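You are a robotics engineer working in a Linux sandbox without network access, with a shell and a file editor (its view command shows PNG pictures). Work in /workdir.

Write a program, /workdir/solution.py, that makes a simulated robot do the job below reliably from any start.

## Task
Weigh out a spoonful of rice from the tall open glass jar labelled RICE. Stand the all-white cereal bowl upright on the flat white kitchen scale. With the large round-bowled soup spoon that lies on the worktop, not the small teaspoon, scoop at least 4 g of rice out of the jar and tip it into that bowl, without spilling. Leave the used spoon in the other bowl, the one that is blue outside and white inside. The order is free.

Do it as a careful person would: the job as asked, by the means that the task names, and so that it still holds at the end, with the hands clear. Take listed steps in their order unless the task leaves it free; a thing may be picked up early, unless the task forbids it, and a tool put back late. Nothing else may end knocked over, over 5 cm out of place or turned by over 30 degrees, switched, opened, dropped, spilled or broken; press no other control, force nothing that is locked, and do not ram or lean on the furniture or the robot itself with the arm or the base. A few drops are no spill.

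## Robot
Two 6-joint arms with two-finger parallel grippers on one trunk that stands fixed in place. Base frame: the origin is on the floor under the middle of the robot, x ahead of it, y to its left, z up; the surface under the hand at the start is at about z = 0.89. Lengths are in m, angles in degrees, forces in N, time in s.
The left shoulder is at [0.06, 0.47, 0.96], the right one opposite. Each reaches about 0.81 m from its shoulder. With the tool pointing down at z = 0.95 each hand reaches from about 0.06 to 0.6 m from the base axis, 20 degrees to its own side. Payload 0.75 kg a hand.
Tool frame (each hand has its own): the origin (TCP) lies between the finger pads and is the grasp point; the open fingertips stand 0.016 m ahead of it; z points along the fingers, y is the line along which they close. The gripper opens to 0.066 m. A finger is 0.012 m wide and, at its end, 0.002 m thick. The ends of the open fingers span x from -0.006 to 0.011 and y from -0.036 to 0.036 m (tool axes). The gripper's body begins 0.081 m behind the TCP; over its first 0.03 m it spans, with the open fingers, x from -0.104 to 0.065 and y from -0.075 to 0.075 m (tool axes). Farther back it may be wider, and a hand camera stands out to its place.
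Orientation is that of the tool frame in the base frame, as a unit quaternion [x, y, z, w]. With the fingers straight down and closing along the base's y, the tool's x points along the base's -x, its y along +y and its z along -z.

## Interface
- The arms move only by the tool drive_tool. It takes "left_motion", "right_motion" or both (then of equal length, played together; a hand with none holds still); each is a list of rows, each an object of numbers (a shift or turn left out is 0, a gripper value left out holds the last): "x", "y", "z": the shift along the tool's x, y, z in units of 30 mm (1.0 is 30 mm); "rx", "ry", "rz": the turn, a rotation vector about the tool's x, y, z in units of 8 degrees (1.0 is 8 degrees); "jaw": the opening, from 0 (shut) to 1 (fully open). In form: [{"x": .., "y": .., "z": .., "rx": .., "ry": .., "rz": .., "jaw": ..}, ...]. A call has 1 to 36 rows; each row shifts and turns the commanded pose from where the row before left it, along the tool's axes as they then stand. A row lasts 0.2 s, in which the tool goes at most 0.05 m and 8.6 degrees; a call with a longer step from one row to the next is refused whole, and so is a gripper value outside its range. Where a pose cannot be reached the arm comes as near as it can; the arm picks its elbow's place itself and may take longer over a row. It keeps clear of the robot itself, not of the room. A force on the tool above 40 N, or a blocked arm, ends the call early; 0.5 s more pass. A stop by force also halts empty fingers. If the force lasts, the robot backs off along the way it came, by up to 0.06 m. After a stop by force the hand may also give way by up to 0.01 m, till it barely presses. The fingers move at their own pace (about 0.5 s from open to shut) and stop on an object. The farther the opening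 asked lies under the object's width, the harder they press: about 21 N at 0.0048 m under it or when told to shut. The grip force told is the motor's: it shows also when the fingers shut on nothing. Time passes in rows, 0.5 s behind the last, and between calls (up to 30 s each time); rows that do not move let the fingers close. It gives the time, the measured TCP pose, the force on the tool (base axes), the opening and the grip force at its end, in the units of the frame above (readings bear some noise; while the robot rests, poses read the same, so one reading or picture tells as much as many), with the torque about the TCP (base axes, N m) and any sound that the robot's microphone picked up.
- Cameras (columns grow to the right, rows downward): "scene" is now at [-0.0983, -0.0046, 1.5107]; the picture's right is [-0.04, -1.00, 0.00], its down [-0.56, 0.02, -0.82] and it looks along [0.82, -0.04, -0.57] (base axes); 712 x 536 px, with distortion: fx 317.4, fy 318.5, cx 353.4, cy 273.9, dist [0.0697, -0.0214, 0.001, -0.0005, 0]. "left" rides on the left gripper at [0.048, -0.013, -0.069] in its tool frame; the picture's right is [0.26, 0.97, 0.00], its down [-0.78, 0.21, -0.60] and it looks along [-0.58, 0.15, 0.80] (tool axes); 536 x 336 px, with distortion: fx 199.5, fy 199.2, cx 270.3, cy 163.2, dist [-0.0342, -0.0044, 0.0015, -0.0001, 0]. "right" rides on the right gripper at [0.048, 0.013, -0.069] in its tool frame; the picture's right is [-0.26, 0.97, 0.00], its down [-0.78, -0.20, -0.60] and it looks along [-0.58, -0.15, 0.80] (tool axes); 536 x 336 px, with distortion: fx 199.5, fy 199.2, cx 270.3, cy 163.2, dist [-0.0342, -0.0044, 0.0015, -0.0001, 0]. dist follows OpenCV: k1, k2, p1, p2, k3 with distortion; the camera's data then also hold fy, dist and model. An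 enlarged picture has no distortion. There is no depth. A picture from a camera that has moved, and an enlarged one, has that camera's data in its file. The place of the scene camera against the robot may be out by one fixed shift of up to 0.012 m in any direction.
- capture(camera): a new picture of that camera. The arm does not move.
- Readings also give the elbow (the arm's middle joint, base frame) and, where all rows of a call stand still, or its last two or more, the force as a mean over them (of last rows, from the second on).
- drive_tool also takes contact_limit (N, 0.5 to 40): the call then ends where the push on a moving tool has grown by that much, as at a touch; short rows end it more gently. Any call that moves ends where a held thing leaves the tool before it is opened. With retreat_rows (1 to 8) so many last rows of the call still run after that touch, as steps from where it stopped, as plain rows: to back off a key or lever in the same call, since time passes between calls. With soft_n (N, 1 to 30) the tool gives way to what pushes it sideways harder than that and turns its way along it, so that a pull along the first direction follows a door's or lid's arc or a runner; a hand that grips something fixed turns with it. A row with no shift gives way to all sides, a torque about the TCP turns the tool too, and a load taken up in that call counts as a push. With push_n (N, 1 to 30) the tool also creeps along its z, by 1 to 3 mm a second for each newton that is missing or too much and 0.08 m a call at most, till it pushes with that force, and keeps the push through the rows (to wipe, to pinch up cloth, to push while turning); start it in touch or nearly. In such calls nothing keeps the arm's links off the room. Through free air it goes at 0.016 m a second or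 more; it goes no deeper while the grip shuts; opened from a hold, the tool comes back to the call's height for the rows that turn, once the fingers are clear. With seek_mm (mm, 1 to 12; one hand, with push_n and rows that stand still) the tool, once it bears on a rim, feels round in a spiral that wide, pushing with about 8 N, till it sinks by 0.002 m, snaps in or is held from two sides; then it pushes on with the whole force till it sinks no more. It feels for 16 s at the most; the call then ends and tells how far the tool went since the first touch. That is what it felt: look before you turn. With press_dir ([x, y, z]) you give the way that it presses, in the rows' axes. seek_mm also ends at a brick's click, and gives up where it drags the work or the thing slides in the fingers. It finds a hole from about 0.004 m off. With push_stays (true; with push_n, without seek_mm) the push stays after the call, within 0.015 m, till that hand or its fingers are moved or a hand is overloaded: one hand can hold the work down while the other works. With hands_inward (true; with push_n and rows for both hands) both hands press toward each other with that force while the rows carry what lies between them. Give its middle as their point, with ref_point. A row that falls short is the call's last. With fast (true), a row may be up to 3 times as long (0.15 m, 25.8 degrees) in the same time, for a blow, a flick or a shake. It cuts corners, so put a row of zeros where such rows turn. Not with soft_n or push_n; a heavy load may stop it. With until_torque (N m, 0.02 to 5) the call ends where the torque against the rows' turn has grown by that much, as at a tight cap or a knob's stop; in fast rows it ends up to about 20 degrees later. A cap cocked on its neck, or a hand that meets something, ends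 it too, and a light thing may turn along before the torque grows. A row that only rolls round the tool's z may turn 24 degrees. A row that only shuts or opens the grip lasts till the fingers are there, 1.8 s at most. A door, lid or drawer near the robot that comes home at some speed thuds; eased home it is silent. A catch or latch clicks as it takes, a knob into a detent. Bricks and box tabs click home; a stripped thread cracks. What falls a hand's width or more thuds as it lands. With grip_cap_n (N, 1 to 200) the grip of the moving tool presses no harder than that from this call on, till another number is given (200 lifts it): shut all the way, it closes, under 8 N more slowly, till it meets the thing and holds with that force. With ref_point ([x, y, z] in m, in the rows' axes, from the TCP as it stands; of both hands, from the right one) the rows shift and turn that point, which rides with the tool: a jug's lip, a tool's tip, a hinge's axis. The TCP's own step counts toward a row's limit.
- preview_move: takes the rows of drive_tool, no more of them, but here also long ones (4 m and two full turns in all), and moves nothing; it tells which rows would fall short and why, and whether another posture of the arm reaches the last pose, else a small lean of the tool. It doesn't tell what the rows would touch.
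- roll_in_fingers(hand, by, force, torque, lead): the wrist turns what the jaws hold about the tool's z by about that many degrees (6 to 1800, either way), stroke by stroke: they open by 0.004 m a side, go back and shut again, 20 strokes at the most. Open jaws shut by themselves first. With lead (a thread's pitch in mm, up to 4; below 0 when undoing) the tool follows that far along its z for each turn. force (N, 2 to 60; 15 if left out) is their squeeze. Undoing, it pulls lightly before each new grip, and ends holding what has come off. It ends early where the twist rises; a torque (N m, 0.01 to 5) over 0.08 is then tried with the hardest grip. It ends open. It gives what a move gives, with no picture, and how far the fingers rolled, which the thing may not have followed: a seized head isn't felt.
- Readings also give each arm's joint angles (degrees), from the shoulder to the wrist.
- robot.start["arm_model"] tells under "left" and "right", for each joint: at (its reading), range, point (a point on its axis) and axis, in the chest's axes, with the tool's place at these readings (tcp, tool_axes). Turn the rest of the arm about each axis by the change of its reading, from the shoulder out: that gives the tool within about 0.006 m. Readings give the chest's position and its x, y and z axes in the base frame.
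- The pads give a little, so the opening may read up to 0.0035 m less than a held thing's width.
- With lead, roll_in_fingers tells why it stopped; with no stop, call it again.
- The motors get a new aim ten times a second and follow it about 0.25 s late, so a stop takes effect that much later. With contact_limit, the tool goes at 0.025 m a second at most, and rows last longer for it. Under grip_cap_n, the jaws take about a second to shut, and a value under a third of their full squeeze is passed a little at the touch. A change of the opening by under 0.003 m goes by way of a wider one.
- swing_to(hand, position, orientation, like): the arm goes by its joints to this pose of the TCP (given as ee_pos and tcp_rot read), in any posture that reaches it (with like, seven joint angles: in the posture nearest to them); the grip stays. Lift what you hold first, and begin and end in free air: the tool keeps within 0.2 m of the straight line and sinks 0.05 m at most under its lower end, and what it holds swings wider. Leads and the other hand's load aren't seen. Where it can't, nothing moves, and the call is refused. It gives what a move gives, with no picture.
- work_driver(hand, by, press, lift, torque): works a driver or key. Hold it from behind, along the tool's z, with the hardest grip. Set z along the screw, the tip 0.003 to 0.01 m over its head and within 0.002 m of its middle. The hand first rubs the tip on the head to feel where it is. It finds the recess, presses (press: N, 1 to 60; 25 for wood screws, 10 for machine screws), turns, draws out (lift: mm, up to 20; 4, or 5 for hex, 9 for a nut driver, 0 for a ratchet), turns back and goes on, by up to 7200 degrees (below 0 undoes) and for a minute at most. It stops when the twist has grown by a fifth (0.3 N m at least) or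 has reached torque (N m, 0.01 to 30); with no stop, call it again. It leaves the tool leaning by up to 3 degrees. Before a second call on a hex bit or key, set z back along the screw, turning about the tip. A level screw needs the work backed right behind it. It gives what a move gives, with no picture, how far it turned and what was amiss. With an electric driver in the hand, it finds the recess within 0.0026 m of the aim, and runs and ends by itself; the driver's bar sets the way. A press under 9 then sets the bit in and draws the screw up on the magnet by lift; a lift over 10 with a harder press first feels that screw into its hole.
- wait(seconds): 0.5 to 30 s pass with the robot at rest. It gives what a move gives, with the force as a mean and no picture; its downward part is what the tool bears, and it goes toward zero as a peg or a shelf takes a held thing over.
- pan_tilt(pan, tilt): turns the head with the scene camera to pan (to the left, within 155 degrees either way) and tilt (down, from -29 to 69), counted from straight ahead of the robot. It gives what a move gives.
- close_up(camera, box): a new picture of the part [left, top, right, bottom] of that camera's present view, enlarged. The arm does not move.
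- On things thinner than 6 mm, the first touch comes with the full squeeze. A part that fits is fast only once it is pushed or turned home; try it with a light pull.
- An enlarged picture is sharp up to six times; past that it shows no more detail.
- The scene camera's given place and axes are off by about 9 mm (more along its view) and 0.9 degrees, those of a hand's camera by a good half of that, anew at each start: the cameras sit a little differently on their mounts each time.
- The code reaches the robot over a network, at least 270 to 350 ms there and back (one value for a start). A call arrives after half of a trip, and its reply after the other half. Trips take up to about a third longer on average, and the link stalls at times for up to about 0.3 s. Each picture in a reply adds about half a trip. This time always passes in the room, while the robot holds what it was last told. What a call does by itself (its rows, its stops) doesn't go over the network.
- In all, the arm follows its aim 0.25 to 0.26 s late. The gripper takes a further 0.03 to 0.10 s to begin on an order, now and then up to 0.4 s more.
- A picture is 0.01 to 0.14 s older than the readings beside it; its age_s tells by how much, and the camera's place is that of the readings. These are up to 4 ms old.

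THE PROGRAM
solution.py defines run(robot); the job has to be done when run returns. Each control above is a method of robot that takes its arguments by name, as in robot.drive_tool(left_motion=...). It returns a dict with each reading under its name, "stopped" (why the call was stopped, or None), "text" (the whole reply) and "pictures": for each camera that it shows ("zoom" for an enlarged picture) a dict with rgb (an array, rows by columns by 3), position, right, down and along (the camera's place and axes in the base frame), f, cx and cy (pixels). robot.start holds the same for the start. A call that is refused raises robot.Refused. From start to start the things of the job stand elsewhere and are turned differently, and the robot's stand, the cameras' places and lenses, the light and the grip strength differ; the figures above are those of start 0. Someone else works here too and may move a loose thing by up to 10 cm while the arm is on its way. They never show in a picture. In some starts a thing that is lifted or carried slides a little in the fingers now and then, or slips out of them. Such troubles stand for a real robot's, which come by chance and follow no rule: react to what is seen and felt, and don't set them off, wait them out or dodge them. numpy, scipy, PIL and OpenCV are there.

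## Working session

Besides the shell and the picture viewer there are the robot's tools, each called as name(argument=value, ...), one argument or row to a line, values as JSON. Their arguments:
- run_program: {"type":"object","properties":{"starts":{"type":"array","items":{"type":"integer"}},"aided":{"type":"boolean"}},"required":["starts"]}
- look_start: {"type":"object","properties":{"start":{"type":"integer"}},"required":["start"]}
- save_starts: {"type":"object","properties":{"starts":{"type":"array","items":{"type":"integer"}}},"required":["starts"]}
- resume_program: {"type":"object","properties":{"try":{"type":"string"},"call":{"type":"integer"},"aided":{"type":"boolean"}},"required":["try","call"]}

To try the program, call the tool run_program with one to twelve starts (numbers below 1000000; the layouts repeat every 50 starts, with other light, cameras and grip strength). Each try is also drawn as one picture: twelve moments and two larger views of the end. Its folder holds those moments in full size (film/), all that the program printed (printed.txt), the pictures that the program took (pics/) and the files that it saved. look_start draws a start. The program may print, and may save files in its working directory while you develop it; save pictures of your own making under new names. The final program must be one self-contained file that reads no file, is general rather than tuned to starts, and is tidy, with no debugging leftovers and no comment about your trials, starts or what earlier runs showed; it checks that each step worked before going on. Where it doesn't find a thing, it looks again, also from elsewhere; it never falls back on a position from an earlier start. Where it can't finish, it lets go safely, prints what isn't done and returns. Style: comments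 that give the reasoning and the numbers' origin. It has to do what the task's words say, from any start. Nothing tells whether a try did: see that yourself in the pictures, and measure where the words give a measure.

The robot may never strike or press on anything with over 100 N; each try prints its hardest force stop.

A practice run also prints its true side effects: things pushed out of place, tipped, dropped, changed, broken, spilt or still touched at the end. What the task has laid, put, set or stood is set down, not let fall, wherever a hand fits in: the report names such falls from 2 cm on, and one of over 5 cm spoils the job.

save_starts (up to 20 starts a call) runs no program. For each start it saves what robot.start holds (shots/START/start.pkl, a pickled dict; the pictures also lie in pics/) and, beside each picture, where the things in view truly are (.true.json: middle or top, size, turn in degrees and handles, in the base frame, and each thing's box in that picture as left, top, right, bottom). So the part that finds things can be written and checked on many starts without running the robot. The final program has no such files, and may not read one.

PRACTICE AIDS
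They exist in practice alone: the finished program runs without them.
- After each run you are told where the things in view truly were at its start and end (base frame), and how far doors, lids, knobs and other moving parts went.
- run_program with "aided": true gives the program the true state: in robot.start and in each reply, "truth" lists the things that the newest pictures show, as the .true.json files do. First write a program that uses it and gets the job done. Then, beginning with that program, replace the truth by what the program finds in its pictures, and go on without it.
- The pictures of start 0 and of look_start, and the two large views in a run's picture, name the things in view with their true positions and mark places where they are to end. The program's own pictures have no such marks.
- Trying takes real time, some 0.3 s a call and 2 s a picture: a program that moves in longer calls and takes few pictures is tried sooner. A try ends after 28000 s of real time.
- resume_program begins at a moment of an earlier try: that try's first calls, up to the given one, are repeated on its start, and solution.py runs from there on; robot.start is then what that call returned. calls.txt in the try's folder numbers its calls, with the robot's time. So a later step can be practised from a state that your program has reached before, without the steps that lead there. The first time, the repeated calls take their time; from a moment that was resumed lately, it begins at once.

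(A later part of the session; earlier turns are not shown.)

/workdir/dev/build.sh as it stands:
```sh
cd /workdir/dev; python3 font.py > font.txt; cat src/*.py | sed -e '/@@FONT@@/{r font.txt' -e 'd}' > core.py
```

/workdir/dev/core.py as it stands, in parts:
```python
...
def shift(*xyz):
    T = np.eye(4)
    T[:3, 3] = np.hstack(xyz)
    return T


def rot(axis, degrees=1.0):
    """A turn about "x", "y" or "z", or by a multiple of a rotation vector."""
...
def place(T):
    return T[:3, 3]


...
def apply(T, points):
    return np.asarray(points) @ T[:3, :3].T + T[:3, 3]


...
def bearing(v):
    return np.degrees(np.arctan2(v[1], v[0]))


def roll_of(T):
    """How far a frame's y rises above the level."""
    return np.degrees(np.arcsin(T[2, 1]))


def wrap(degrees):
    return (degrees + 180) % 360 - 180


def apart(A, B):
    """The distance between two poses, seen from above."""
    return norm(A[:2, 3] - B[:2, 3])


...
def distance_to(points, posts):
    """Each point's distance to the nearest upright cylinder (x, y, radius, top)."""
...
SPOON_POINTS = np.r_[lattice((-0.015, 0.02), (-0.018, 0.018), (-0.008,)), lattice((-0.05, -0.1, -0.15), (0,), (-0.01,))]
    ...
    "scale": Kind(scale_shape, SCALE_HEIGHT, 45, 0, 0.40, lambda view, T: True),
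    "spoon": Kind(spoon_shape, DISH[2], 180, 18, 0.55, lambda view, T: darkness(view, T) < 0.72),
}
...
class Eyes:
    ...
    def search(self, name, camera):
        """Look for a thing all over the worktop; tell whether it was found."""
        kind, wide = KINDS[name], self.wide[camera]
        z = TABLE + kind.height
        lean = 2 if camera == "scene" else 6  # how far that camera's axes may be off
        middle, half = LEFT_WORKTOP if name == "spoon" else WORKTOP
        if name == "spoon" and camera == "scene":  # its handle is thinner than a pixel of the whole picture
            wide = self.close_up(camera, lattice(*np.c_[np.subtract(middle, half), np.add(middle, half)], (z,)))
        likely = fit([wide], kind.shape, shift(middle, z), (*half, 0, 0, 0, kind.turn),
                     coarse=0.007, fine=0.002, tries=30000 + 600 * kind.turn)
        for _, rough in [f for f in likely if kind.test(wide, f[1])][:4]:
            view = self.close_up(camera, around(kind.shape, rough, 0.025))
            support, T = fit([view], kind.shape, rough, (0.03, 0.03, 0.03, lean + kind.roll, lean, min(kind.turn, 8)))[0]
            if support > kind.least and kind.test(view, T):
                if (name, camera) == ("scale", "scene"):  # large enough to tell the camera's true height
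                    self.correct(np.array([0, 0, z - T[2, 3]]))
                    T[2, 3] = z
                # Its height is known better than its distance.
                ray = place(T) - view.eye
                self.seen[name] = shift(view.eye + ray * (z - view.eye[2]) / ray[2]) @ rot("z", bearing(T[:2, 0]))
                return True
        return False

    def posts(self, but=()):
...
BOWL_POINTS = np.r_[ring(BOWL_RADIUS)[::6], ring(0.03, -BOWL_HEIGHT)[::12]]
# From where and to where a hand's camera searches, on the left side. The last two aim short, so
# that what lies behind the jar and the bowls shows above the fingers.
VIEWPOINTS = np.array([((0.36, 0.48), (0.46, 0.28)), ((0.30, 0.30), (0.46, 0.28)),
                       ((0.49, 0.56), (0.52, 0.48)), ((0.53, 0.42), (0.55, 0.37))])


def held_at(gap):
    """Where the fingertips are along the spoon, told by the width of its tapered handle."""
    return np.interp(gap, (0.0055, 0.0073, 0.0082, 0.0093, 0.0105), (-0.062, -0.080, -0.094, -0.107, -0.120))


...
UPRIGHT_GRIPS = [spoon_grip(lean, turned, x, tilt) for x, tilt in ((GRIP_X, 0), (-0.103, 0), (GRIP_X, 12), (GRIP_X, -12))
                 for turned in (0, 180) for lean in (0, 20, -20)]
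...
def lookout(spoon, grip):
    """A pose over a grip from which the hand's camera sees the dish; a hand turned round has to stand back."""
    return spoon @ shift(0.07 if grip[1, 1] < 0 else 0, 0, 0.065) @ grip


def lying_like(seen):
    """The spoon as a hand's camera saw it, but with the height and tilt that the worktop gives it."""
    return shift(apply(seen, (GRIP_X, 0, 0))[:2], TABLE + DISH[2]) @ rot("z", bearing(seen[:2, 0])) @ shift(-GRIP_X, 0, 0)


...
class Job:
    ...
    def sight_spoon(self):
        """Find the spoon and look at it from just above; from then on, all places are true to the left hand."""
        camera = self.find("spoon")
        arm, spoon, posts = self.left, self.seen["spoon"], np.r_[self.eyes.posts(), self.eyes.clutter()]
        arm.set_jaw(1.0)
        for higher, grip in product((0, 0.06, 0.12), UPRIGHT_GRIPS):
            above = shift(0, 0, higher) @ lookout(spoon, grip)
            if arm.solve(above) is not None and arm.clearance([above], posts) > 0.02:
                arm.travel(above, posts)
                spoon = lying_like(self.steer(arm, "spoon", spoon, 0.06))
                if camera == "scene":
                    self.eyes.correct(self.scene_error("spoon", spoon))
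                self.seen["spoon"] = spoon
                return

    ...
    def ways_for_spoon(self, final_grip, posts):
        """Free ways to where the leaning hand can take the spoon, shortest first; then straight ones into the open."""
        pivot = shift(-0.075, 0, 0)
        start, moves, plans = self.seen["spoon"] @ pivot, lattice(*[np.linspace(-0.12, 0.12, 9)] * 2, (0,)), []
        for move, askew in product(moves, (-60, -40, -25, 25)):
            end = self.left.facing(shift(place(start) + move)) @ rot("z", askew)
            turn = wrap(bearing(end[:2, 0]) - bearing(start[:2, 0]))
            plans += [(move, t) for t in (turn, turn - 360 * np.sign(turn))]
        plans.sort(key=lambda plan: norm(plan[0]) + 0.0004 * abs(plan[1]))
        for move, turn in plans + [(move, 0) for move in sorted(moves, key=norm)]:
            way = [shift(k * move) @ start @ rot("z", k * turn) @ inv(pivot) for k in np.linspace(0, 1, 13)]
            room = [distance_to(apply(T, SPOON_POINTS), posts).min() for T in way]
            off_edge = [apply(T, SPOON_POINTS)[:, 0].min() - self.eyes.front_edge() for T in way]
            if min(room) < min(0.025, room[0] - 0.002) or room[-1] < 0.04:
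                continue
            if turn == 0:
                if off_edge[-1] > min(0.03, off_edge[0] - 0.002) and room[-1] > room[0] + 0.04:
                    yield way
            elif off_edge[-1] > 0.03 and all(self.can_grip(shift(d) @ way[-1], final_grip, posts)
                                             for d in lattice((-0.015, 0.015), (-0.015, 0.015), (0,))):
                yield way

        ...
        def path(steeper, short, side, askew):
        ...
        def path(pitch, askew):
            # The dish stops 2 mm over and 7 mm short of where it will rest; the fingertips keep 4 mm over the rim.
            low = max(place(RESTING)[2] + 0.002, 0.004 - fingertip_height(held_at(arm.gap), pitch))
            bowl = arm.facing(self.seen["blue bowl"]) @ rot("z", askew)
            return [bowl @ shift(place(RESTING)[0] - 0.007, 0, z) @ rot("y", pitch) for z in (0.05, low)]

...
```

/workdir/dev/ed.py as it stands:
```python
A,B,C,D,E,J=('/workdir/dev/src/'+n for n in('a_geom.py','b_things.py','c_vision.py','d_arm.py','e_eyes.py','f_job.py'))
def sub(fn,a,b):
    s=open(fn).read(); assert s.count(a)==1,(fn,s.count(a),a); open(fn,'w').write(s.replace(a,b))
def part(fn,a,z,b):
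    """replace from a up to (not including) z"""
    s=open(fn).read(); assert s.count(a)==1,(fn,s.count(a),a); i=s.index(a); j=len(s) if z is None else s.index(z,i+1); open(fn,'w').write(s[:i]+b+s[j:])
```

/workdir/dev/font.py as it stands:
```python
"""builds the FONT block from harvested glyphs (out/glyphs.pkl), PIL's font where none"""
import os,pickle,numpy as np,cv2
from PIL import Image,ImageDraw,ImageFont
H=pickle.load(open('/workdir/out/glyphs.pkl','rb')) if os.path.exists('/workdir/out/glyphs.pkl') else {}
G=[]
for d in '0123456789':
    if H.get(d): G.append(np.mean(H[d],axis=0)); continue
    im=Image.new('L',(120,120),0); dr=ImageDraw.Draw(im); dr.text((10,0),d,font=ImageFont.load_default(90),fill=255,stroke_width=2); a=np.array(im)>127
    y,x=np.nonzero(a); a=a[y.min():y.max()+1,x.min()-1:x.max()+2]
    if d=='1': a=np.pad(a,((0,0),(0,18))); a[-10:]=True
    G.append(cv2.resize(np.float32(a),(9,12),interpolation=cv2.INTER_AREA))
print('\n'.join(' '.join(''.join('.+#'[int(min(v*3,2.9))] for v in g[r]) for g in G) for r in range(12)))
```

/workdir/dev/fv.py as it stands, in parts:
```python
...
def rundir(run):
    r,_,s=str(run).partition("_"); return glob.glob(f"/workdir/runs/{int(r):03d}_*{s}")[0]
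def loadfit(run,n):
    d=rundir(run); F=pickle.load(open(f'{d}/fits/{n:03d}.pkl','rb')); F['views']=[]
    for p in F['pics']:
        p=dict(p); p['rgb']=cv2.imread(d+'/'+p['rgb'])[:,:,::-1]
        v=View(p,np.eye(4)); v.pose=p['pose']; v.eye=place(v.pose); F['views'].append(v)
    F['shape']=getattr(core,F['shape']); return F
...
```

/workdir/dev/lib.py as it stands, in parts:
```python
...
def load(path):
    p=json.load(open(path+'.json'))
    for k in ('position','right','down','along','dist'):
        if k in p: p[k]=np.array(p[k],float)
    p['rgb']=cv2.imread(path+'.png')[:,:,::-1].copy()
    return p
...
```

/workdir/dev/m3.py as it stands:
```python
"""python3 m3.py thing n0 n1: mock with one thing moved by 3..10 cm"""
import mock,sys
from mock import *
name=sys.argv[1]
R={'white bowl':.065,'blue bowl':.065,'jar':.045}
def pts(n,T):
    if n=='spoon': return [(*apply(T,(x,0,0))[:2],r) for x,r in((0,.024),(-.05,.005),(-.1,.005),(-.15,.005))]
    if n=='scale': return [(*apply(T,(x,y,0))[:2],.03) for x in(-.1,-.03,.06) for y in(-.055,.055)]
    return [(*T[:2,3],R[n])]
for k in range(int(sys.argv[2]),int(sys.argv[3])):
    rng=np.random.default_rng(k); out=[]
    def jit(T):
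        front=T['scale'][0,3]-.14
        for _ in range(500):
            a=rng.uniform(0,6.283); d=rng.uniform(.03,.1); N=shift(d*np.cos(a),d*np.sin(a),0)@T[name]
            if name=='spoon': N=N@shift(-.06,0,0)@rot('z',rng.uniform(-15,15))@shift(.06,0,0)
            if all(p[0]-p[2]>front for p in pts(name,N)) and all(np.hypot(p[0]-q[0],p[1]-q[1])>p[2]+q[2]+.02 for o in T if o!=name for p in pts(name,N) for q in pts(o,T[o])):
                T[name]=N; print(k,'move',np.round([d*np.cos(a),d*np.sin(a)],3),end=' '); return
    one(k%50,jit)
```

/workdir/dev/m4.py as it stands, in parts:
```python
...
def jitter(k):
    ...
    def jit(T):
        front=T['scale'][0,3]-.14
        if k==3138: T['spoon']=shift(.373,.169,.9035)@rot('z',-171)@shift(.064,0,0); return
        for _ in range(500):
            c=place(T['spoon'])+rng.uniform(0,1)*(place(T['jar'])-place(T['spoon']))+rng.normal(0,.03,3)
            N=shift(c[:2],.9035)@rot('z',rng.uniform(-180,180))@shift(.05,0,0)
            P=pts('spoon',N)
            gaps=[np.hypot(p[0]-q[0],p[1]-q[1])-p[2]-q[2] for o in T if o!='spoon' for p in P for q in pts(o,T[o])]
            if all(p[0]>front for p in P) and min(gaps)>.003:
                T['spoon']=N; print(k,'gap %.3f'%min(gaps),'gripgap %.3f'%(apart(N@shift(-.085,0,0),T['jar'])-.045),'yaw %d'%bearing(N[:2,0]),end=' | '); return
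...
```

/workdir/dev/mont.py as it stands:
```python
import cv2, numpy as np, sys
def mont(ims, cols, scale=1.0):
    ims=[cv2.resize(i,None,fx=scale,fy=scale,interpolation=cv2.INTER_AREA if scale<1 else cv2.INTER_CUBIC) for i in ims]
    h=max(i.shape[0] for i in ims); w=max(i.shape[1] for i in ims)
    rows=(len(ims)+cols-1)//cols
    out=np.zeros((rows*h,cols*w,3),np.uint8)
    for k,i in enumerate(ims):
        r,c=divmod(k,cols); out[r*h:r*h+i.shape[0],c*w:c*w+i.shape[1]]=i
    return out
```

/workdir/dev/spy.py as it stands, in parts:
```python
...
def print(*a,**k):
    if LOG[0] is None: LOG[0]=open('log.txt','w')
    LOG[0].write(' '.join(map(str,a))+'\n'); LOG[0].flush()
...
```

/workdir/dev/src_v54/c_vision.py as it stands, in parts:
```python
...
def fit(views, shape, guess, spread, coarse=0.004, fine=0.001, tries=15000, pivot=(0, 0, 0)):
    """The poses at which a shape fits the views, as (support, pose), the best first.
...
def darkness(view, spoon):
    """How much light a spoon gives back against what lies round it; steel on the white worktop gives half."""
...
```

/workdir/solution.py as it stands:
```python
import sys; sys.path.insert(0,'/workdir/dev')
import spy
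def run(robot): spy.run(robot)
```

View /workdir/out/a.png

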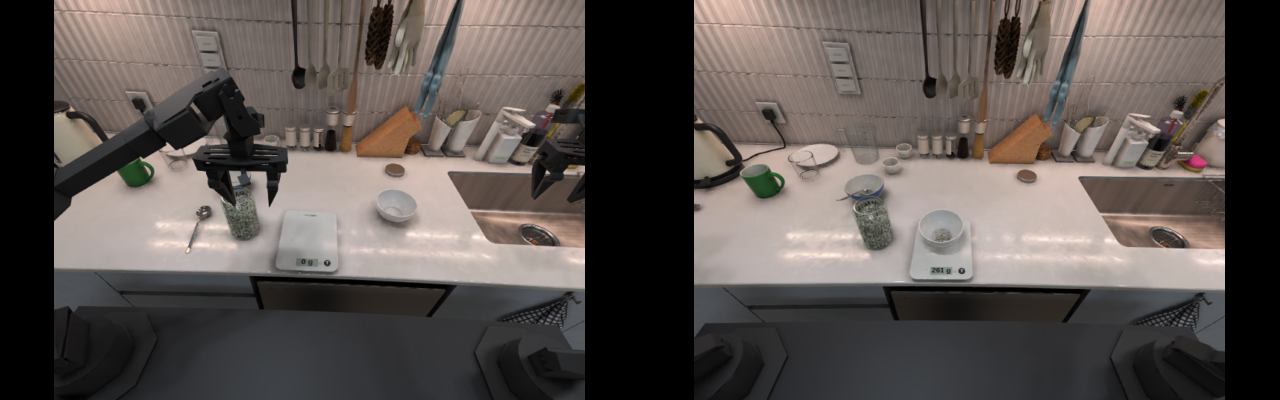

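resume_program(
  try="054_start3205",
  call=56,
  aided=true,
)

```text
start 3205: the program ran to its end; ended at 835 s after 568 calls; force stops 0; side effects: none; picture: runs/055_start3205/film.png
truly, at the start (base frame, m): cereal bowl middle [0.533, -0.367, 0.921], turned -118.0 degrees; kitchen scale pan top [0.428, -0.07, 0.908], turned -90.0 degrees; soup spoon middle [0.493, 0.301, 0.899], turned -22.0 degrees; rice jar middle [0.352, 0.153, 0.969], turned -107.0 degrees; cereal bowl middle [0.56, 0.17, 0.921], turned -90.0 degrees; kitchen scale tare button middle [0.324, -0.125, 0.909], slid to -0.0 (shut 0.0, open 0.002); kitchen scale middle [0.41, -0.07, 0.899], turned -90.0 degrees
truly, at the end (base frame, m): cereal bowl middle [0.429, -0.062, 0.939], turned -83.0 degrees; kitchen scale pan top [0.428, -0.07, 0.908], turned -90.0 degrees; soup spoon middle [0.549, 0.257, 0.899], turned -25.0 degrees; rice jar middle [0.352, 0.153, 0.969], turned -107.0 degrees; cereal bowl middle [0.56, 0.17, 0.921], turned -90.0 degrees; over-door hook middle [0.327, -0.828, 0.826], turned -90.0 degrees
truly, parts that move: kitchen scale tare button slides from 0 (shut) to 2 (open) mm: -0 at the start, -0 to -0 on the way, -0 at the end; cutlery drawer slides from 0 (shut) to 420 (open) mm: 0 at the start, 0 to 0 on the way, 0 at the end; kettle switch turns from 0 (shut) to 14 (open) degrees: 0 at the start, 0 to 0 on the way, 0 at the end
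grams 254
Looking again: the spoon is no longer where it was.
grams 254
Looking again: the spoon is no longer where it was.
grams 254
Looking again: the spoon is no longer where it was.
grams 254
Looking again: the spoon is no longer where it was.
grams 254
Looking again: the spoon is no longer where it was.
grams 254
Looking again: there is no room to take the spoon.
grams 254
Looking again: the spoon is no longer where it was.
grams 254
Looking again: the spoon is no longer where it was.
grams 254
Looking again: the spoon is no longer where it was.
grams 254
Looking again: the spoon is no longer where it was.
grams 254
Looking again: the spoon is no longer where it was.
grams 254
Looking again: the spoon is no longer where it was.
grams 254
Looking again: the spoon is no longer where it was.
grams 254
Looking again: the spoon is no longer where it was.
Not done: only 0 g of rice are in the white bowl.
Not done: the spoon doesn't lie in the blue bowl.
```

```bash
cd /workdir; grep "take_spoon" runs/055_start3205/log.txt | sed 's/take_spoon\///' | cut -c1-200 | head -32; grep "steer\|pinch_spoon spoon" runs/055_start3205/log.txt | sed 's/take_spoon\///' | cut -c1-170 | head -14
```

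```text
F16 sight_spoon/find/search spoon_shape ['scene'] sup 0.48 0.45 0.45 0.41 at [537.4 169.5 903.5] moved [  67.4 -130.5    0. ] err [-69.  -59.2  -0.7] rot [-16.7  -4.8 -37.3] 0.5s
F17 sight_spoon/find/search spoon_shape ['scene'] sup 0.53 0.53 0.53 0.53 at [538.8 169.7 897.6] moved [ 1.4  0.1 -5.9] err [-67.6 -59.1  -6.6] rot [-28.1  -2.2 -43.3] 0.2s
  [27] t=113 sight_spoon/find/travel/swing left [ 381.4  435.5 1130.7] q[-30. -14. 118.  71.  89.  60.] F[-0.3  2.3  6.2] gap 40.0  
F18 sight_spoon/find/search spoon_shape ['left'] sup 0.42 0.40 0.40 0.35 at [583.2 174.9 903.5] moved [ 113.2 -125.1    0. ] err [-23.2 -53.9  -0.7] rot [  -9.3  -19.5 -133.5] 0.5s
  [29] t=118 sight_spoon/find/travel/swing left [ 341.9  293.3 1118.9] q[  56.  -32.  129.  -61.   51. -118.] F[ 6.1 -9.3  5.5] gap 40.0  
F19 sight_spoon/find/search spoon_shape ['left'] sup 0.51 0.46 0.45 0.43 at [465.5  -6.4 903.5] moved [  -4.5 -306.4    0. ] err [-140.9 -235.1   -0.7] rot [-13.8  12.1  76.7] 0.6s
F20 sight_spoon/find/search spoon_shape ['left'] sup 0.41 0.41 0.41 0.41 at [456.1 186.9 921.9] moved [-16.6   8.2  18.4] err [-150.3  -41.9   17.7] rot [  -3.5  -29.5 -140.4] 0.2s
  [32] t=123 sight_spoon/find/travel/swing left [ 497.5  536.7 1111.5] q[-29.  16.  73.  52.  98.  71.] F[-15.8  -9.7  -8.8] gap 40.0  
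F21 sight_spoon/find/search spoon_shape ['left'] sup 0.44 0.41 0.39 0.36 at [640.7 186.  903.5] moved [ 170.7 -114.     0. ] err [ 34.3 -42.8  -0.7] rot [-17.    0.4  -2.4] 0.7s
F22 sight_spoon/find/search spoon_shape ['left'] sup 0.80 0.80 0.80 0.80 at [629.4 222.7 924.8] moved [-11.3  36.7  21.3] err [23.  -6.1 20.6] rot [-6.1 -1.6  5.8] 0.2s
  [35] t=128 sight_spoon/find/park/travel/swing left [ 274.8  602.5 1195.9] q[-42. -25.  90.  14. 101. -38.] F[ 9.5  6.6 10.3] gap 40.0  
  [36] t=130 sight_spoon/set_jaw/drive left [ 273.4  603.5 1194.9] q[-42. -25.  90.  13. 101. -38.] F[6.6 6.2 9.7] gap 66.1  
  [37] t=132 sight_spoon/travel/swing left [ 559.8  226.5 1023.5] q[27. 28. 59. -2. 75.  7.] F[-21.   10.4  -6.6] gap 66.1  
F23 sight_spoon/steer spoon_shape ['left'] sup 0.35 0.35 0.35 0.34 at [688.6 194.7 881. ] moved [ 48.2  -1.3 -22.5] err [ 81.1 -36.5 -23.2] rot [-6.8  2.1  5.9] 0.6s
F39 sight_spoon/find/search spoon_shape ['scene'] sup 0.48 0.48 0.46 0.46 at [241.5 109.7 903.5] moved [-228.5 -190.3    0. ] err [-364.9 -119.1   -0.7] rot [ -8.8  18.9 123.3] 0.4s
F40 sight_spoon/find/search spoon_shape ['scene'] sup 0.52 0.52 0.52 0.52 at [552.  173.7 886.1] moved [ 14.4   3.3 -17.4] err [-54.4 -55.1 -18.1] rot [-26.   -0.2 -41.3] 0.2s
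F41 sight_spoon/find/search spoon_shape ['scene'] sup 0.49 0.49 0.49 0.49 at [543.3 151.9 874.5] moved [ 25.4   2.  -29. ] err [-63.1 -76.8 -29.7] rot [  -5.3  -50.2 -155. ] 0.2s
  [68] t=167 sight_spoon/find/travel/swing left [ 381.5  435.8 1130.6] q[-30. -14. 118.  71.  89.  60.] F[1.1 2.7 6.4] gap 39.9  
F42 sight_spoon/find/search spoon_shape ['left'] sup 0.43 0.42 0.40 0.39 at [586.6 173.3 903.5] moved [ 116.6 -126.7    0. ] err [-19.8 -55.4  -0.7] rot [  -9.5  -19.3 -132.1] 0.5s
  [70] t=172 sight_spoon/find/travel/swing left [ 338.7  298.2 1117.8] q[  56.  -34.  130.  -61.   51. -119.] F[-5.9  8.3 -6.5] gap 39.9  
F43 sight_spoon/find/search spoon_shape ['left'] sup 0.53 0.53 0.46 0.44 at [491.8 133.5 903.5] moved [  21.8 -166.5    0. ] err [-114.6  -95.3   -0.7] rot [ -3.6  23.5 155.6] 0.5s
F44 sight_spoon/find/search spoon_shape ['left'] sup 0.45 0.45 0.44 0.42 at [290.3   1.2 929.9] moved [-2.2 25.6 26.4] err [-316.1 -227.6   25.7] rot [ -10.1  -41.6 -155.7] 0.2s
F45 sight_spoon/find/search spoon_shape ['left'] sup 0.39 0.35 0.35 0.34 at [456.  187.5 927.1] moved [-11.    4.2  23.6] err [-150.4  -41.3   22.9] rot [  -7.8  -28.  -142. ] 0.2s
F46 sight_spoon/find/search spoon_shape ['left'] sup 0.51 0.51 0.47 0.46 at [692.4 615.8 918.7] moved [24.5 19.1 15.2] err [ 84.9 384.6  14.5] rot [ 32.6  -6.6 -37.9] 0.2s
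  [75] t=179 sight_spoon/find/travel/swing left [ 497.9  537.2 1111.5] q[-29.  16.  73.  51.  98.  71.] F[-16.6 -11.3  -8.9] gap 39.9  
F47 sight_spoon/find/search spoon_shape ['left'] sup 0.50 0.49 0.41 0.41 at [635.  194.5 903.5] moved [ 165.  -105.5    0. ] err [ 28.6 -34.3  -0.7] rot [-17.    0.5  -1.9] 0.6s
F48 sight_spoon/find/search spoon_shape ['left'] sup 0.82 0.82 0.81 0.78 at [625.1 231.8 932.9] moved [-9.9 37.3 29.4] err [18.8  3.  28.7] rot [-4.9 -0.9  4.3] 0.2s
  [78] t=183 sight_spoon/find/park/travel/swing left [ 274.8  602.7 1195.6] q[-42. -25.  90.  14. 101. -38.] F[8.2 5.8 9.8] gap 39.9  
  [79] t=185 sight_spoon/set_jaw/drive left [ 273.5  603.4 1195. ] q[-42. -25.  90.  14. 101. -38.] F[4.8 6.7 4.8] gap 65.8  
  [80] t=187 sight_spoon/travel/swing left [ 560.4  226.9 1023.9] q[27. 28. 58. -2. 75.  6.] F[-20.   10.1  -7.1] gap 65.8  
F49 sight_spoon/steer spoon_shape ['left'] sup 0.36 0.36 0.36 0.36 at [685.  187.5 893.8] moved [44.6 -7.3 -9.7] err [ 77.5 -43.6 -10.4] rot [-7.7  3.7  3.8] 0.6s
F65 sight_spoon/find/search spoon_shape ['scene'] sup 0.49 0.48 0.48 0.47 at [272.8  60.4 903.5] moved [-197.2 -239.6    0. ] err [-333.5 -168.4   -0.7] rot [-15.3  -9.8 -70.6] 0.5s
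F23 sight_spoon/steer spoon_shape ['left'] sup 0.35 0.35 0.35 0.34 at [688.6 194.7 881. ] moved [ 48.2  -1.3 -22.5] err [ 81.1 -36.5 -23.2] rot [-6.8  2.1  5.9] 0.6s
F49 sight_spoon/steer spoon_shape ['left'] sup 0.36 0.36 0.36 0.36 at [685.  187.5 893.8] moved [44.6 -7.3 -9.7] err [ 77.5 -43.6 -10.4] rot [-7.7  3.7  3.8] 0.6s
F74 sight_spoon/steer spoon_shape ['left'] sup 0.35 0.34 0.34 0.34 at [684.4 194.2 894.3] moved [45.6  0.3 -9.2] err [ 76.9 -37.   -9.9] rot [-7.5  0.8  4.8] 0.7s
F97 sight_spoon/steer spoon_shape ['left'] sup 0.36 0.36 0.36 0.35 at [687.2 185.4 899.3] moved [ 46.2 -10.1  -4.2] err [ 79.7 -45.8  -4.9] rot [-2.2 -6.2 -0.8] 0.6s
F122 sight_spoon/steer spoon_shape ['left'] sup 0.37 0.36 0.35 0.35 at [687.1 191.9 892.1] moved [ 47.   -3.4 -11.4] err [ 79.6 -39.3 -12.1] rot [-1.6 -6.7 -1. ] 0.7s
F163 sight_spoon/steer spoon_shape ['left'] sup 0.34 0.34 0.34 0.34 at [611.  225.5 894. ] moved [-22.6   0.   -9.5] err [  4.6  -3.3 -10.2] rot [8.  2.  6.8] 0.6s
F188 sight_spoon/steer spoon_shape ['left'] sup 0.36 0.36 0.35 0.35 at [688.4 192.5 886.1] moved [ 47.9  -2.7 -17.4] err [ 80.9 -38.7 -18.1] rot [-7.3 -5.7  1. ] 0.6s
F211 sight_spoon/steer spoon_shape ['left'] sup 0.37 0.36 0.35 0.35 at [689.1 191.5 887.7] moved [ 49.   -4.4 -15.8] err [ 81.6 -39.7 -16.5] rot [-7.  -6.  -1.6] 0.6s
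F235 sight_spoon/steer spoon_shape ['left'] sup 0.37 0.37 0.37 0.36 at [689.9 192.2 886.3] moved [ 49.6  -3.4 -17.2] err [ 82.4 -39.  -17.9] rot [-3.1 -6.9 -1.1] 0.6s
F259 sight_spoon/steer spoon_shape ['left'] sup 0.36 0.35 0.35 0.34 at [694.  182.  891.9] moved [ 54.5 -14.9 -11.6] err [ 86.5 -49.2 -12.3] rot [-0.1 -3.6 -7.7] 0.7s
F285 sight_spoon/steer spoon_shape ['left'] sup 0.34 0.34 0.34 0.34 at [689.4 197.5 881.2] moved [ 49.7   1.3 -22.3] err [ 81.9 -33.6 -23. ] rot [-7.9  2.3  7. ] 0.7s
F309 sight_spoon/steer spoon_shape ['left'] sup 0.35 0.35 0.35 0.34 at [680.8 188.  901.9] moved [40.6 -6.9 -1.6] err [ 73.3 -43.2  -2.3] rot [-7.5 -6.7 -2.2] 0.7s
F334 sight_spoon/steer spoon_shape ['left'] sup 0.36 0.36 0.35 0.35 at [689.4 192.4 882.3] moved [ 48.6  -3.1 -21.2] err [ 81.9 -38.7 -21.9] rot [-7.4 -6.2  0.7] 0.7s
```

```bash
cd /workdir/dev; python3 fv.py 055 "[21,22,23,163]" 2 640 full
```

```text
(no output)
```

View /workdir/out/a.png

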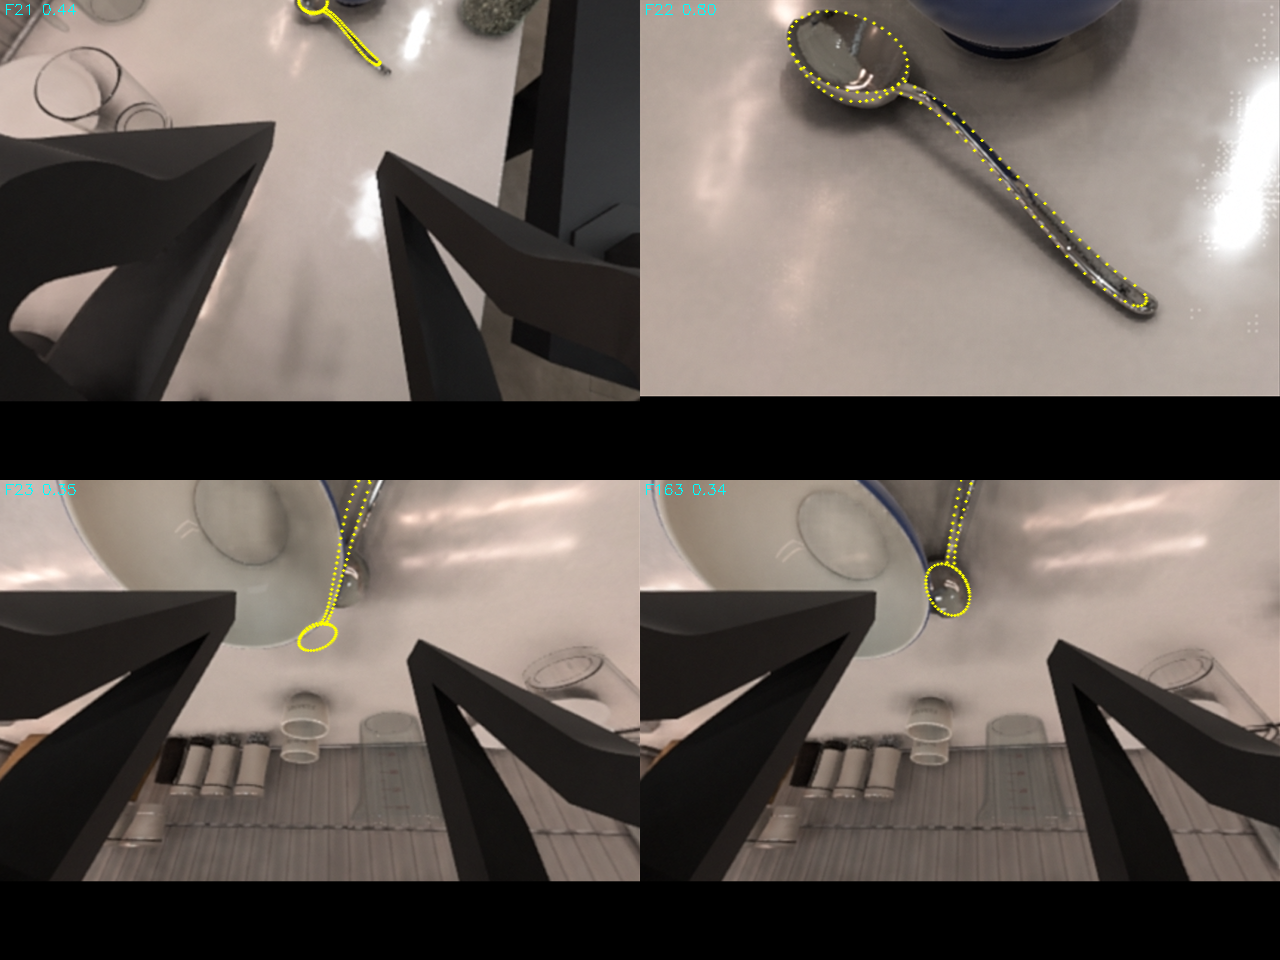

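```bash
cd /workdir/dev; cat > /tmp/e6.py <<'EOF'
import sys; sys.path.insert(0,'/workdir/dev')
from ed import *
sub(J,"((0.49, 0.56), (0.52, 0.48)), ((0.53, 0.42), (0.55, 0.37))])","((0.49, 0.54), (0.53, 0.41)), ((0.53, 0.41), (0.56, 0.31))])")
sub(E,'''                # Its height is known better than its distance.
                ray = place(T) - view.eye
                self.seen[name] = shift(view.eye + ray * (z - view.eye[2]) / ray[2]) @ rot("z", bearing(T[:2, 0]))
''','''                ray = place(T) - view.eye
                if camera == "scene":  # its tilt is sure enough for the thing's height to give the distance
                    ray *= (z - view.eye[2]) / ray[2]
                self.seen[name] = shift((view.eye + ray)[:2], z) @ rot("z", bearing(T[:2, 0]))
''')
sub(J,'''        for higher, grip in product((0, 0.06, 0.12), UPRIGHT_GRIPS):
            above = shift(0, 0, higher) @ lookout(spoon, grip)
''','''        # A spoon that lies close to something is looked at from its open side.
        aside = max((spoon @ shift(0, y, 0) for y in (0, -0.03, 0.03)), key=lambda T: min(room_for(T, posts), 0.025))
        for back, grip in product((0, 0.05, 0.1), UPRIGHT_GRIPS):
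            above = lookout(aside, grip) @ shift(0.7 * back, 0, -back)  # along the camera's line of sight
''')
sub(J,"room = [distance_to(apply(T, SPOON_POINTS), posts).min() for T in way]","room = [room_for(T, posts) for T in way]")
sub(J,'''def lying_like(seen):''','''def room_for(spoon, posts):
    return distance_to(apply(spoon, SPOON_POINTS), posts).min()


def lying_like(seen):''')
EOF
python3 /tmp/e6.py && sh build.sh; python3 lint.py; sed -i "s/        if k==3138:/        if k==3205: T['spoon']=shift(.549,.257,.9035)@rot('z',-25)@shift(.064,0,0); return\n        if k==3138:/" m4.py; python3 m4.py 3205 3206; sed -i 's/p\[2\]+q\[2\]+.02 for o/p[2]+q[2]+float(os.environ.get("GAP",.02))-(.015 if "bowl" in o and name=="spoon" else 0) for o/' m3.py; (GAP=.002 python3 m3.py spoon 0 100 > /tmp/a.txt &  GAP=.002 python3 m3.py spoon 100 200 > /tmp/b.txt; wait); cat /tmp/a.txt /tmp/b.txt | grep FAIL | cut -c1-120; cat /tmp/a.txt /tmp/b.txt | wc -l
```

```text
long []
unused in display_shape {'eye'}
attr never read set()
blank runs [] trailing 0
[]
5 ok pinches 3 [('lean', 20, np.float64(1.0), np.float64(-0.103)), ('lean', 46, np.float64(1.0), np.float64(-0.085)), 'tilt -0', 53, (0, 0.01, 1, 30), (36, -10)] t 207 calls 88 minc 0.036 roll/row 3 minp 27 cpu 0
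141 move [-0.009 -0.099] 41 FAIL there is no room to take the spoon ['take_spoon', 'turn_spoon'] pinches 0 [] t 55 calls
148 move [-0.045 -0.052] 48 FAIL there is no room to take the spoon ['take_spoon', 'turn_spoon'] pinches 0 [] t 57 calls
200
```

resume_program(
  try="054_start3205",
  call=56,
  aided=true,
)

```text
start 3205: the program ran to its end; ended at 341 s after 161 calls; force stops 0; side effects: none; picture: runs/056_start3205/film.png
truly, at the start (base frame, m): cereal bowl middle [0.533, -0.367, 0.921], turned -118.0 degrees; kitchen scale pan top [0.428, -0.07, 0.908], turned -90.0 degrees; soup spoon middle [0.493, 0.301, 0.899], turned -22.0 degrees; rice jar middle [0.352, 0.153, 0.969], turned -107.0 degrees; cereal bowl middle [0.56, 0.17, 0.921], turned -90.0 degrees; kitchen scale tare button middle [0.324, -0.125, 0.909], slid to -0.0 (shut 0.0, open 0.002); kitchen scale middle [0.41, -0.07, 0.899], turned -90.0 degrees
truly, at the end (base frame, m): cereal bowl middle [0.429, -0.062, 0.939], turned -83.0 degrees; kitchen scale pan top [0.428, -0.07, 0.908], turned -90.0 degrees; soup spoon middle [0.52, 0.201, 0.945], turned -41.0 degrees; rice jar middle [0.352, 0.153, 0.969], turned -107.0 degrees; cereal bowl middle [0.56, 0.17, 0.921], turned -90.0 degrees; over-door hook middle [0.327, -0.828, 0.826], turned -90.0 degrees
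truly, parts that move: kitchen scale tare button slides from 0 (shut) to 2 (open) mm: -0 at the start, -0 to -0 on the way, -0 at the end; kettle switch turns from 0 (shut) to 14 (open) degrees: 0 at the start, 0 to 0 on the way, 0 at the end; cutlery drawer slides from 0 (shut) to 420 (open) mm: 0 at the start, 0 to 0 on the way, 0 at the end; cloth drawer slides from 0 (shut) to 420 (open) mm: 0 at the start, 0 to 0 on the way, 0 at the end
grams 254
Looking again: the spoon isn't to be seen.
grams 254
grams 261
```

```bash
cd /workdir; grep "take_spoon" runs/056_start3205/log.txt | grep "^F" | sed 's/take_spoon\///; s/sight_spoon\/find\///; s/spoon_shape //' | cut -c1-170 | head -32
```

```text
F16 search ['scene'] sup 0.46 0.46 0.46 0.46 at [595.  237.6 903.5] moved [125.  -62.4   0. ] err [-12.5   6.4  -0.7] rot [17.   0.8 -0.1] 0.6s
F17 search ['scene'] sup 0.53 0.53 0.53 0.52 at [539.2 169.4 896.8] moved [ 0.8 -2.2 -6.7] err [-67.2 -59.4  -7.4] rot [-27.8  -0.8 -41.8] 0.2s
F18 search ['scene'] sup 0.47 0.47 0.46 0.45 at [540.  144.5 878.1] moved [ 30.6   6.  -25.4] err [-66.4 -84.3 -26.1] rot [  -3.7  -50.1 -152.7] 0.2s
F19 search ['left'] sup 0.41 0.41 0.39 0.35 at [587.5 173.  903.5] moved [ 117.5 -127.     0. ] err [-18.9 -55.7  -0.7] rot [  -9.4  -19.4 -132.4] 0.6s
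F20 search ['left'] sup 0.53 0.52 0.46 0.45 at [491.  123.1 903.5] moved [  21.  -176.9    0. ] err [-115.4 -105.7   -0.7] rot [ -2.5  24.2 160.9] 0.6s
F21 search ['left'] sup 0.54 0.50 0.44 0.44 at [468.   -5.8 915.7] moved [-2.5  2.8 12.2] err [-138.4 -234.6   11.5] rot [ 8.7  8.9 41.9] 0.2s
F22 search ['left'] sup 0.47 0.41 0.39 0.38 at [273.3 519.3 903.5] moved [-196.7  219.3    0. ] err [-334.2  288.1   -0.7] rot [  4.7 -24.  161.6] 0.6s
F23 search ['left'] sup 0.46 0.45 0.45 0.42 at [633.7 479.1 889.6] moved [ 22.5 -26.2 -13.9] err [ 26.2 248.  -14.6] rot [ 29.   -6.6 -70.9] 0.1s
F24 search ['left'] sup 0.30 0.30 0.30 0.30 at [680.3 326.1 873.6] moved [ 32.6 -11.2 -29.9] err [ 72.8  95.  -30.6] rot [  -7.4   48.9 -136.8] 0.2s
F25 search ['left'] sup 0.63 0.53 0.46 0.46 at [624.  211.8 903.5] moved [154.  -88.2   0. ] err [ 17.7 -17.   -0.7] rot [-17.    0.7  -1. ] 0.6s
F41 search ['scene'] sup 0.47 0.46 0.45 0.44 at [536.  168.6 903.5] moved [  66.  -131.4    0. ] err [-70.4 -60.1  -0.7] rot [-16.6  -4.9 -37.9] 0.6s
F42 search ['scene'] sup 0.54 0.54 0.54 0.54 at [537.7 168.6 898.4] moved [ 1.7 -0.1 -5.1] err [-68.7 -60.2  -5.8] rot [-28.3  -2.7 -43.8] 0.2s
F43 search ['left'] sup 0.40 0.40 0.38 0.35 at [586.5 174.8 903.5] moved [ 116.5 -125.2    0. ] err [-19.9 -54.   -0.7] rot [  -9.3  -19.5 -133.1] 0.6s
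F44 search ['left'] sup 0.54 0.51 0.47 0.45 at [470.2  -5.9 903.5] moved [   0.2 -305.9    0. ] err [-136.2 -234.7   -0.7] rot [-13.9  11.9  75. ] 0.6s
F45 search ['left'] sup 0.46 0.42 0.37 0.36 at [273.8 518.1 903.5] moved [-196.2  218.1    0. ] err [-333.7  286.9   -0.7] rot [  4.7 -24.  161.5] 0.6s
F46 search ['left'] sup 0.81 0.81 0.80 0.80 at [622.4 233.  929.8] moved [-11.5  38.7  26.3] err [16.   4.2 25.6] rot [-6.1 -0.9  4.9] 0.2s
F47 sight_spoon/steer ['left'] sup 0.57 0.54 0.50 0.45 at [604.1 228.4 912.3] moved [-18.3  -4.6   8.8] err [-2.3 -0.4  8.1] rot [-4.2 -4.9  4.9] 0.7s
F48 turn_spoon/pinch_spoon ['left'] sup 0.55 0.53 0.45 0.43 at [604.6 232.8 906.8] moved [-0.   4.6  3.3] err [-1.8  4.   2.6] rot [-1.8 -5.2  3.7] 0.3s
F49 search ['scene'] sup 0.63 0.51 0.46 0.45 at [610.1 335.5 903.5] moved [140.1  35.5   0. ] err [-6.5  5.5 -0.2] rot [4.  0.2 0.1] 0.6s
F50 search ['scene'] sup 0.86 0.86 0.86 0.86 at [604.  332.5 908.3] moved [-6.1 -3.   4.8] err [-12.7   3.1   4.6] rot [-2.5 -1.4 -0. ] 0.2s
F51 sight_spoon/steer ['left'] sup 0.62 0.62 0.61 0.61 at [610.9 328.5 910. ] moved [ 1.2 -6.7  6.5] err [-5.7 -0.9  6.3] rot [-3.6 -6.4  2.9] 0.7s
F52 pinch_spoon ['left'] sup 0.50 0.49 0.47 0.43 at [608.4 329.4 896.6] moved [-3.1  0.8 -6.9] err [-8.2 -0.6 -7.1] rot [ 2.7 -2.1  1.4] 0.3s
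F53 square_grip/roll_between_fingers end_on_['left'] sup 0.65 0.65 0.57 0.52 at [599.1 330.8 898. ] moved [-13.8  -3.3   0.1] err [-17.2   3.6  -5.7] rot [ 1.9 -1.3  2. ]
```

```bash
cd /workdir/dev; sed -n 176,200p src/c_vision.py; cat > hs.py <<'EOF'
from fv import *
import os
np.set_printoptions(precision=2,suppress=True,linewidth=200)
L=[]
for run in('056','055'):
    d=rundir(run)
    for f in sorted(os.listdir(d+'/fits')):
        if f.endswith('.pkl'):
            F=pickle.load(open(d+'/fits/'+f,'rb'))
            if 'search' in F['who'] and F['pics'][0]['cam']=='left' and F['spread'][0]>.1: L.append((run,int(f[:3])))
for run,n in L[:13]:
    F=loadfit(run,n); v=F['views'][0]; G=shift(.607,.230,.9035)@rot('z',-25); out=f'{run} {n} eye {v.eye[:2]}'
    for dz,tries in((0,138000),(.03,138000),(.03,400000)):
        res=fit([v],spoon_shape,F['guess'],(.25,.33,dz,0,0,180),coarse=.007,fine=.002,tries=tries)
        hit=[(i,round(s,2),round(float(darkness(v,T)),2)) for i,(s,T) in enumerate(res) if apart(T,G)<.06 and abs(wrap(bearing(T[:2,0])+25))<20]
        out+=f' | best {res[0][0]:.2f} hit {hit[:1]}'
    print(out)
EOF
python3 hs.py
```

```text
def graininess(view, jar):
    """The share of edge pixels in the jar's lower half: rice is full of them, bare glass isn't."""
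    across = np.linspace(-0.02, 0.02, 9)
    inside = apply(jar, lattice(across, across, np.linspace(-0.11, -0.06, 9)))
    return view.sample(norm(view.edges, axis=2), inside).mean()


def darkness(view, spoon):
    """How much light a spoon gives back against what lies round it; steel on the white worktop gives half."""
    along = np.linspace(-0.06, -0.14, 9)
    on = np.r_[ring(0.016, -0.003)[::3], lattice(along, (0,), (-0.005,))]
    off = np.r_[ring(0.034, -0.01)[::3], lattice(along, (-0.018, 0.018), (-0.01,))]
    on, off = (np.median(view.sample(view.rgb, apply(spoon, points))) for points in (on, off))
    return (on + 1) / (off + 1)


# The display's digits from 0 to 9, each stretched to 9 by 12 cells.
FONT = """
@@FONT@@
"""
GLYPHS = [cv2.resize(np.float32([[".+#".find(c) for c in row] for row in FONT.split()[digit::10]]), (27, 36))
          for digit in range(10)]


056 19 eye [0.36 0.48] | best 0.41 hit [] | best 0.41 hit [] | best 0.41 hit []
056 20 eye [0.3 0.3] | best 0.52 hit [] | best 0.56 hit [] | best 0.55 hit []
056 22 eye [0.49 0.54] | best 0.47 hit [(2, 0.39, 0.93)] | best 0.51 hit [(0, 0.51, 0.6)] | best 0.50 hit [(0, 0.5, 0.59)]
056 25 eye [0.53 0.41] | best 0.63 hit [(0, 0.63, 0.75)] | best 0.64 hit [(0, 0.64, 0.81)] | best 0.65 hit [(0, 0.65, 0.73)]
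056 43 eye [0.36 0.48] | best 0.40 hit [] | best 0.38 hit [] | best 0.38 hit []
056 44 eye [0.3 0.3] | best 0.54 hit [] | best 0.54 hit [] | best 0.54 hit []
056 45 eye [0.49 0.54] | best 0.46 hit [(1, 0.42, 0.67)] | best 0.42 hit [(1, 0.42, 0.68)] | best 0.53 hit [(0, 0.53, 0.62)]
055 18 eye [0.36 0.48] | best 0.42 hit [] | best 0.43 hit [] | best 0.43 hit []
055 19 eye [0.3 0.3] | best 0.51 hit [] | best 0.52 hit [] | best 0.52 hit []
055 21 eye [0.49 0.56] | best 0.44 hit [(0, 0.44, 0.66)] | best 0.52 hit [(0, 0.52, 0.6)] | best 0.52 hit [(0, 0.52, 0.6)]
055 42 eye [0.36 0.48] | best 0.43 hit [] | best 0.43 hit [] | best 0.43 hit []
055 43 eye [0.3 0.3] | best 0.53 hit [] | best 0.55 hit [] | best 0.55 hit []
055 47 eye [0.49 0.56] | best 0.49 hit [(0, 0.49, 0.68)] | best 0.57 hit [(0, 0.57, 0.61)] | best 0.57 hit [(0, 0.57, 0.61)]
```

```bash
cd /workdir/dev; cat > /tmp/e7.py <<'EOF'
import sys; sys.path.insert(0,'/workdir/dev')
from ed import *
part(J,"# From where and to where a hand's camera searches","\n\ndef held_at",'''# From where and to where a hand's camera searches, on the left side. The first two aim short, so
# that what lies behind the jar and the bowls shows above the fingers.
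VIEWPOINTS = np.array([((0.49, 0.54), (0.53, 0.41)), ((0.53, 0.41), (0.56, 0.31)),
                       ((0.36, 0.48), (0.46, 0.28)), ((0.30, 0.30), (0.46, 0.28))])
''')
sub(E,'''        lean = 2 if camera == "scene" else 6  # how far that camera's axes may be off
''','''        # How far that camera's axes may be off, and how much higher or lower a thing then seems to be.
        lean, rise = (2, 0) if camera == "scene" else (6, 0.03)
''')
sub(E,'''        likely = fit([wide], kind.shape, shift(middle, z), (*half, 0, 0, 0, kind.turn),
                     coarse=0.007, fine=0.002, tries=30000 + 600 * kind.turn)
        for _, rough in [f for f in likely if kind.test(wide, f[1])][:4]:
''','''        likely = fit([wide], kind.shape, shift(middle, z), (*half, rise, 0, 0, kind.turn),
                     coarse=0.007, fine=0.002, tries=30000 + 300 * lean * kind.turn)
        for _, rough in sorted(likely, key=lambda f: not kind.test(wide, f[1]))[:4]:
''')
EOF
python3 /tmp/e7.py && sh build.sh; python3 lint.py; cat > hs2.py <<'EOF'
from fv import *
import os
np.set_printoptions(precision=2,suppress=True,linewidth=200)
# all logged close-up spoon fits of the search: support, darkness, true or false
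rows=[]
for d in sorted(glob.glob('/workdir/runs/0[345]*')):
    if not os.path.isdir(d+'/fits') or d.split('/')[-1]<'040': continue
    for f in sorted(os.listdir(d+'/fits')):
        if f.endswith('.pkl'):
            F=pickle.load(open(d+'/fits/'+f,'rb'))
            if 'search' in F['who'] and F['shape']=='spoon_shape' and F['spread'][0]<.1:
                s,T=F['res'][0]; ok=F['true'] is not None and apart(T,F['true'])<.045 and abs(wrap(bearing(T[:2,0])-bearing(F['true'][:2,0])))<20
                rows.append((ok,F['pics'][0]['cam'],s,roll_of(T),d[-13:],f))
for ok in(True,False):
    for cam in('scene','left'):
        s=np.array([r[2] for r in rows if r[0]==ok and r[1]==cam])
        if len(s): print(ok,cam,len(s),np.percentile(s,[0,2,10,50,90,98,100]))
print([r for r in rows if r[0] and r[2]<.68])
EOF
python3 hs2.py
```

```text
long []
unused in display_shape {'eye'}
attr never read set()
blank runs [] trailing 0
[]
True scene 134 [0.47 0.61 0.8  0.89 0.94 0.96 0.98]
True left 17 [0.68 0.71 0.8  0.81 0.84 0.86 0.87]
False scene 34 [0.38 0.39 0.41 0.52 0.53 0.64 0.85]
False left 36 [0.3  0.32 0.39 0.46 0.54 0.56 0.56]
[(np.True_, 'scene', 0.6098757386207581, np.float64(14.437379038116847), '/041_start203', '023.pkl'), (np.True_, 'scene', 0.6352483630180359, np.float64(16.88165176705345), '/046_start403', '032.pkl'), (np.True_, 'scene', 0.6050756573677063, np.float64(18.69994851084512), '/046_start404', '023.pkl'), (np.True_, 'scene', 0.61805659532547, np.float64(19.737917162342168), '/046_start404', '041.pkl'), (np.True_, 'scene', 0.6262645125389099, np.float64(-15.781659143121566), '/048_start442', '042.pkl'), (np.True_, 'scene', 0.6172264218330383, np.float64(-13.145109010454076), '/048_start444', '024.pkl'), (np.True_, 'left', 0.6762559413909912, np.float64(-14.478946628919166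), '/048_start444', '052.pkl'), (np.True_, 'scene', 0.4733348786830902, np.float64(8.454928130042772), '/049_start507', '023.pkl'), (np.True_, 'scene', 0.634873628616333, np.float64(17.44923306551528), '/049_start507', '024.pkl'), (np.True_, 'scene', 0.4723324179649353, np.float64(10.149898861183031), '/049_start507', '042.pkl'), (np.True_, 'scene', 0.635242223739624, np.float64(12.369782766660302), '/049_start507', '043.pkl')]
```

```bash
cd /workdir/dev; sed -i 's/print(\[r for r in rows if r\[0\] and r\[2\]<.68\])/print([(r[1],round(r[2],2),r[4],r[5]) for r in rows if not r[0] and r[2]>.55])/' hs2.py; python3 hs2.py | tail -1; python3 - <<'EOF'
from ed import *
sub(E,'180, 18, 0.55,','180, 18, 0.57,')
EOF
sh build.sh; cp core.py ../solution.py
```

```text
[('scene', 0.85, '046_start2023', '032.pkl'), ('left', 0.56, '/047_start422', '204.pkl'), ('left', 0.56, '/047_start422', '241.pkl'), ('left', 0.56, '055_start3205', '143.pkl')]
```

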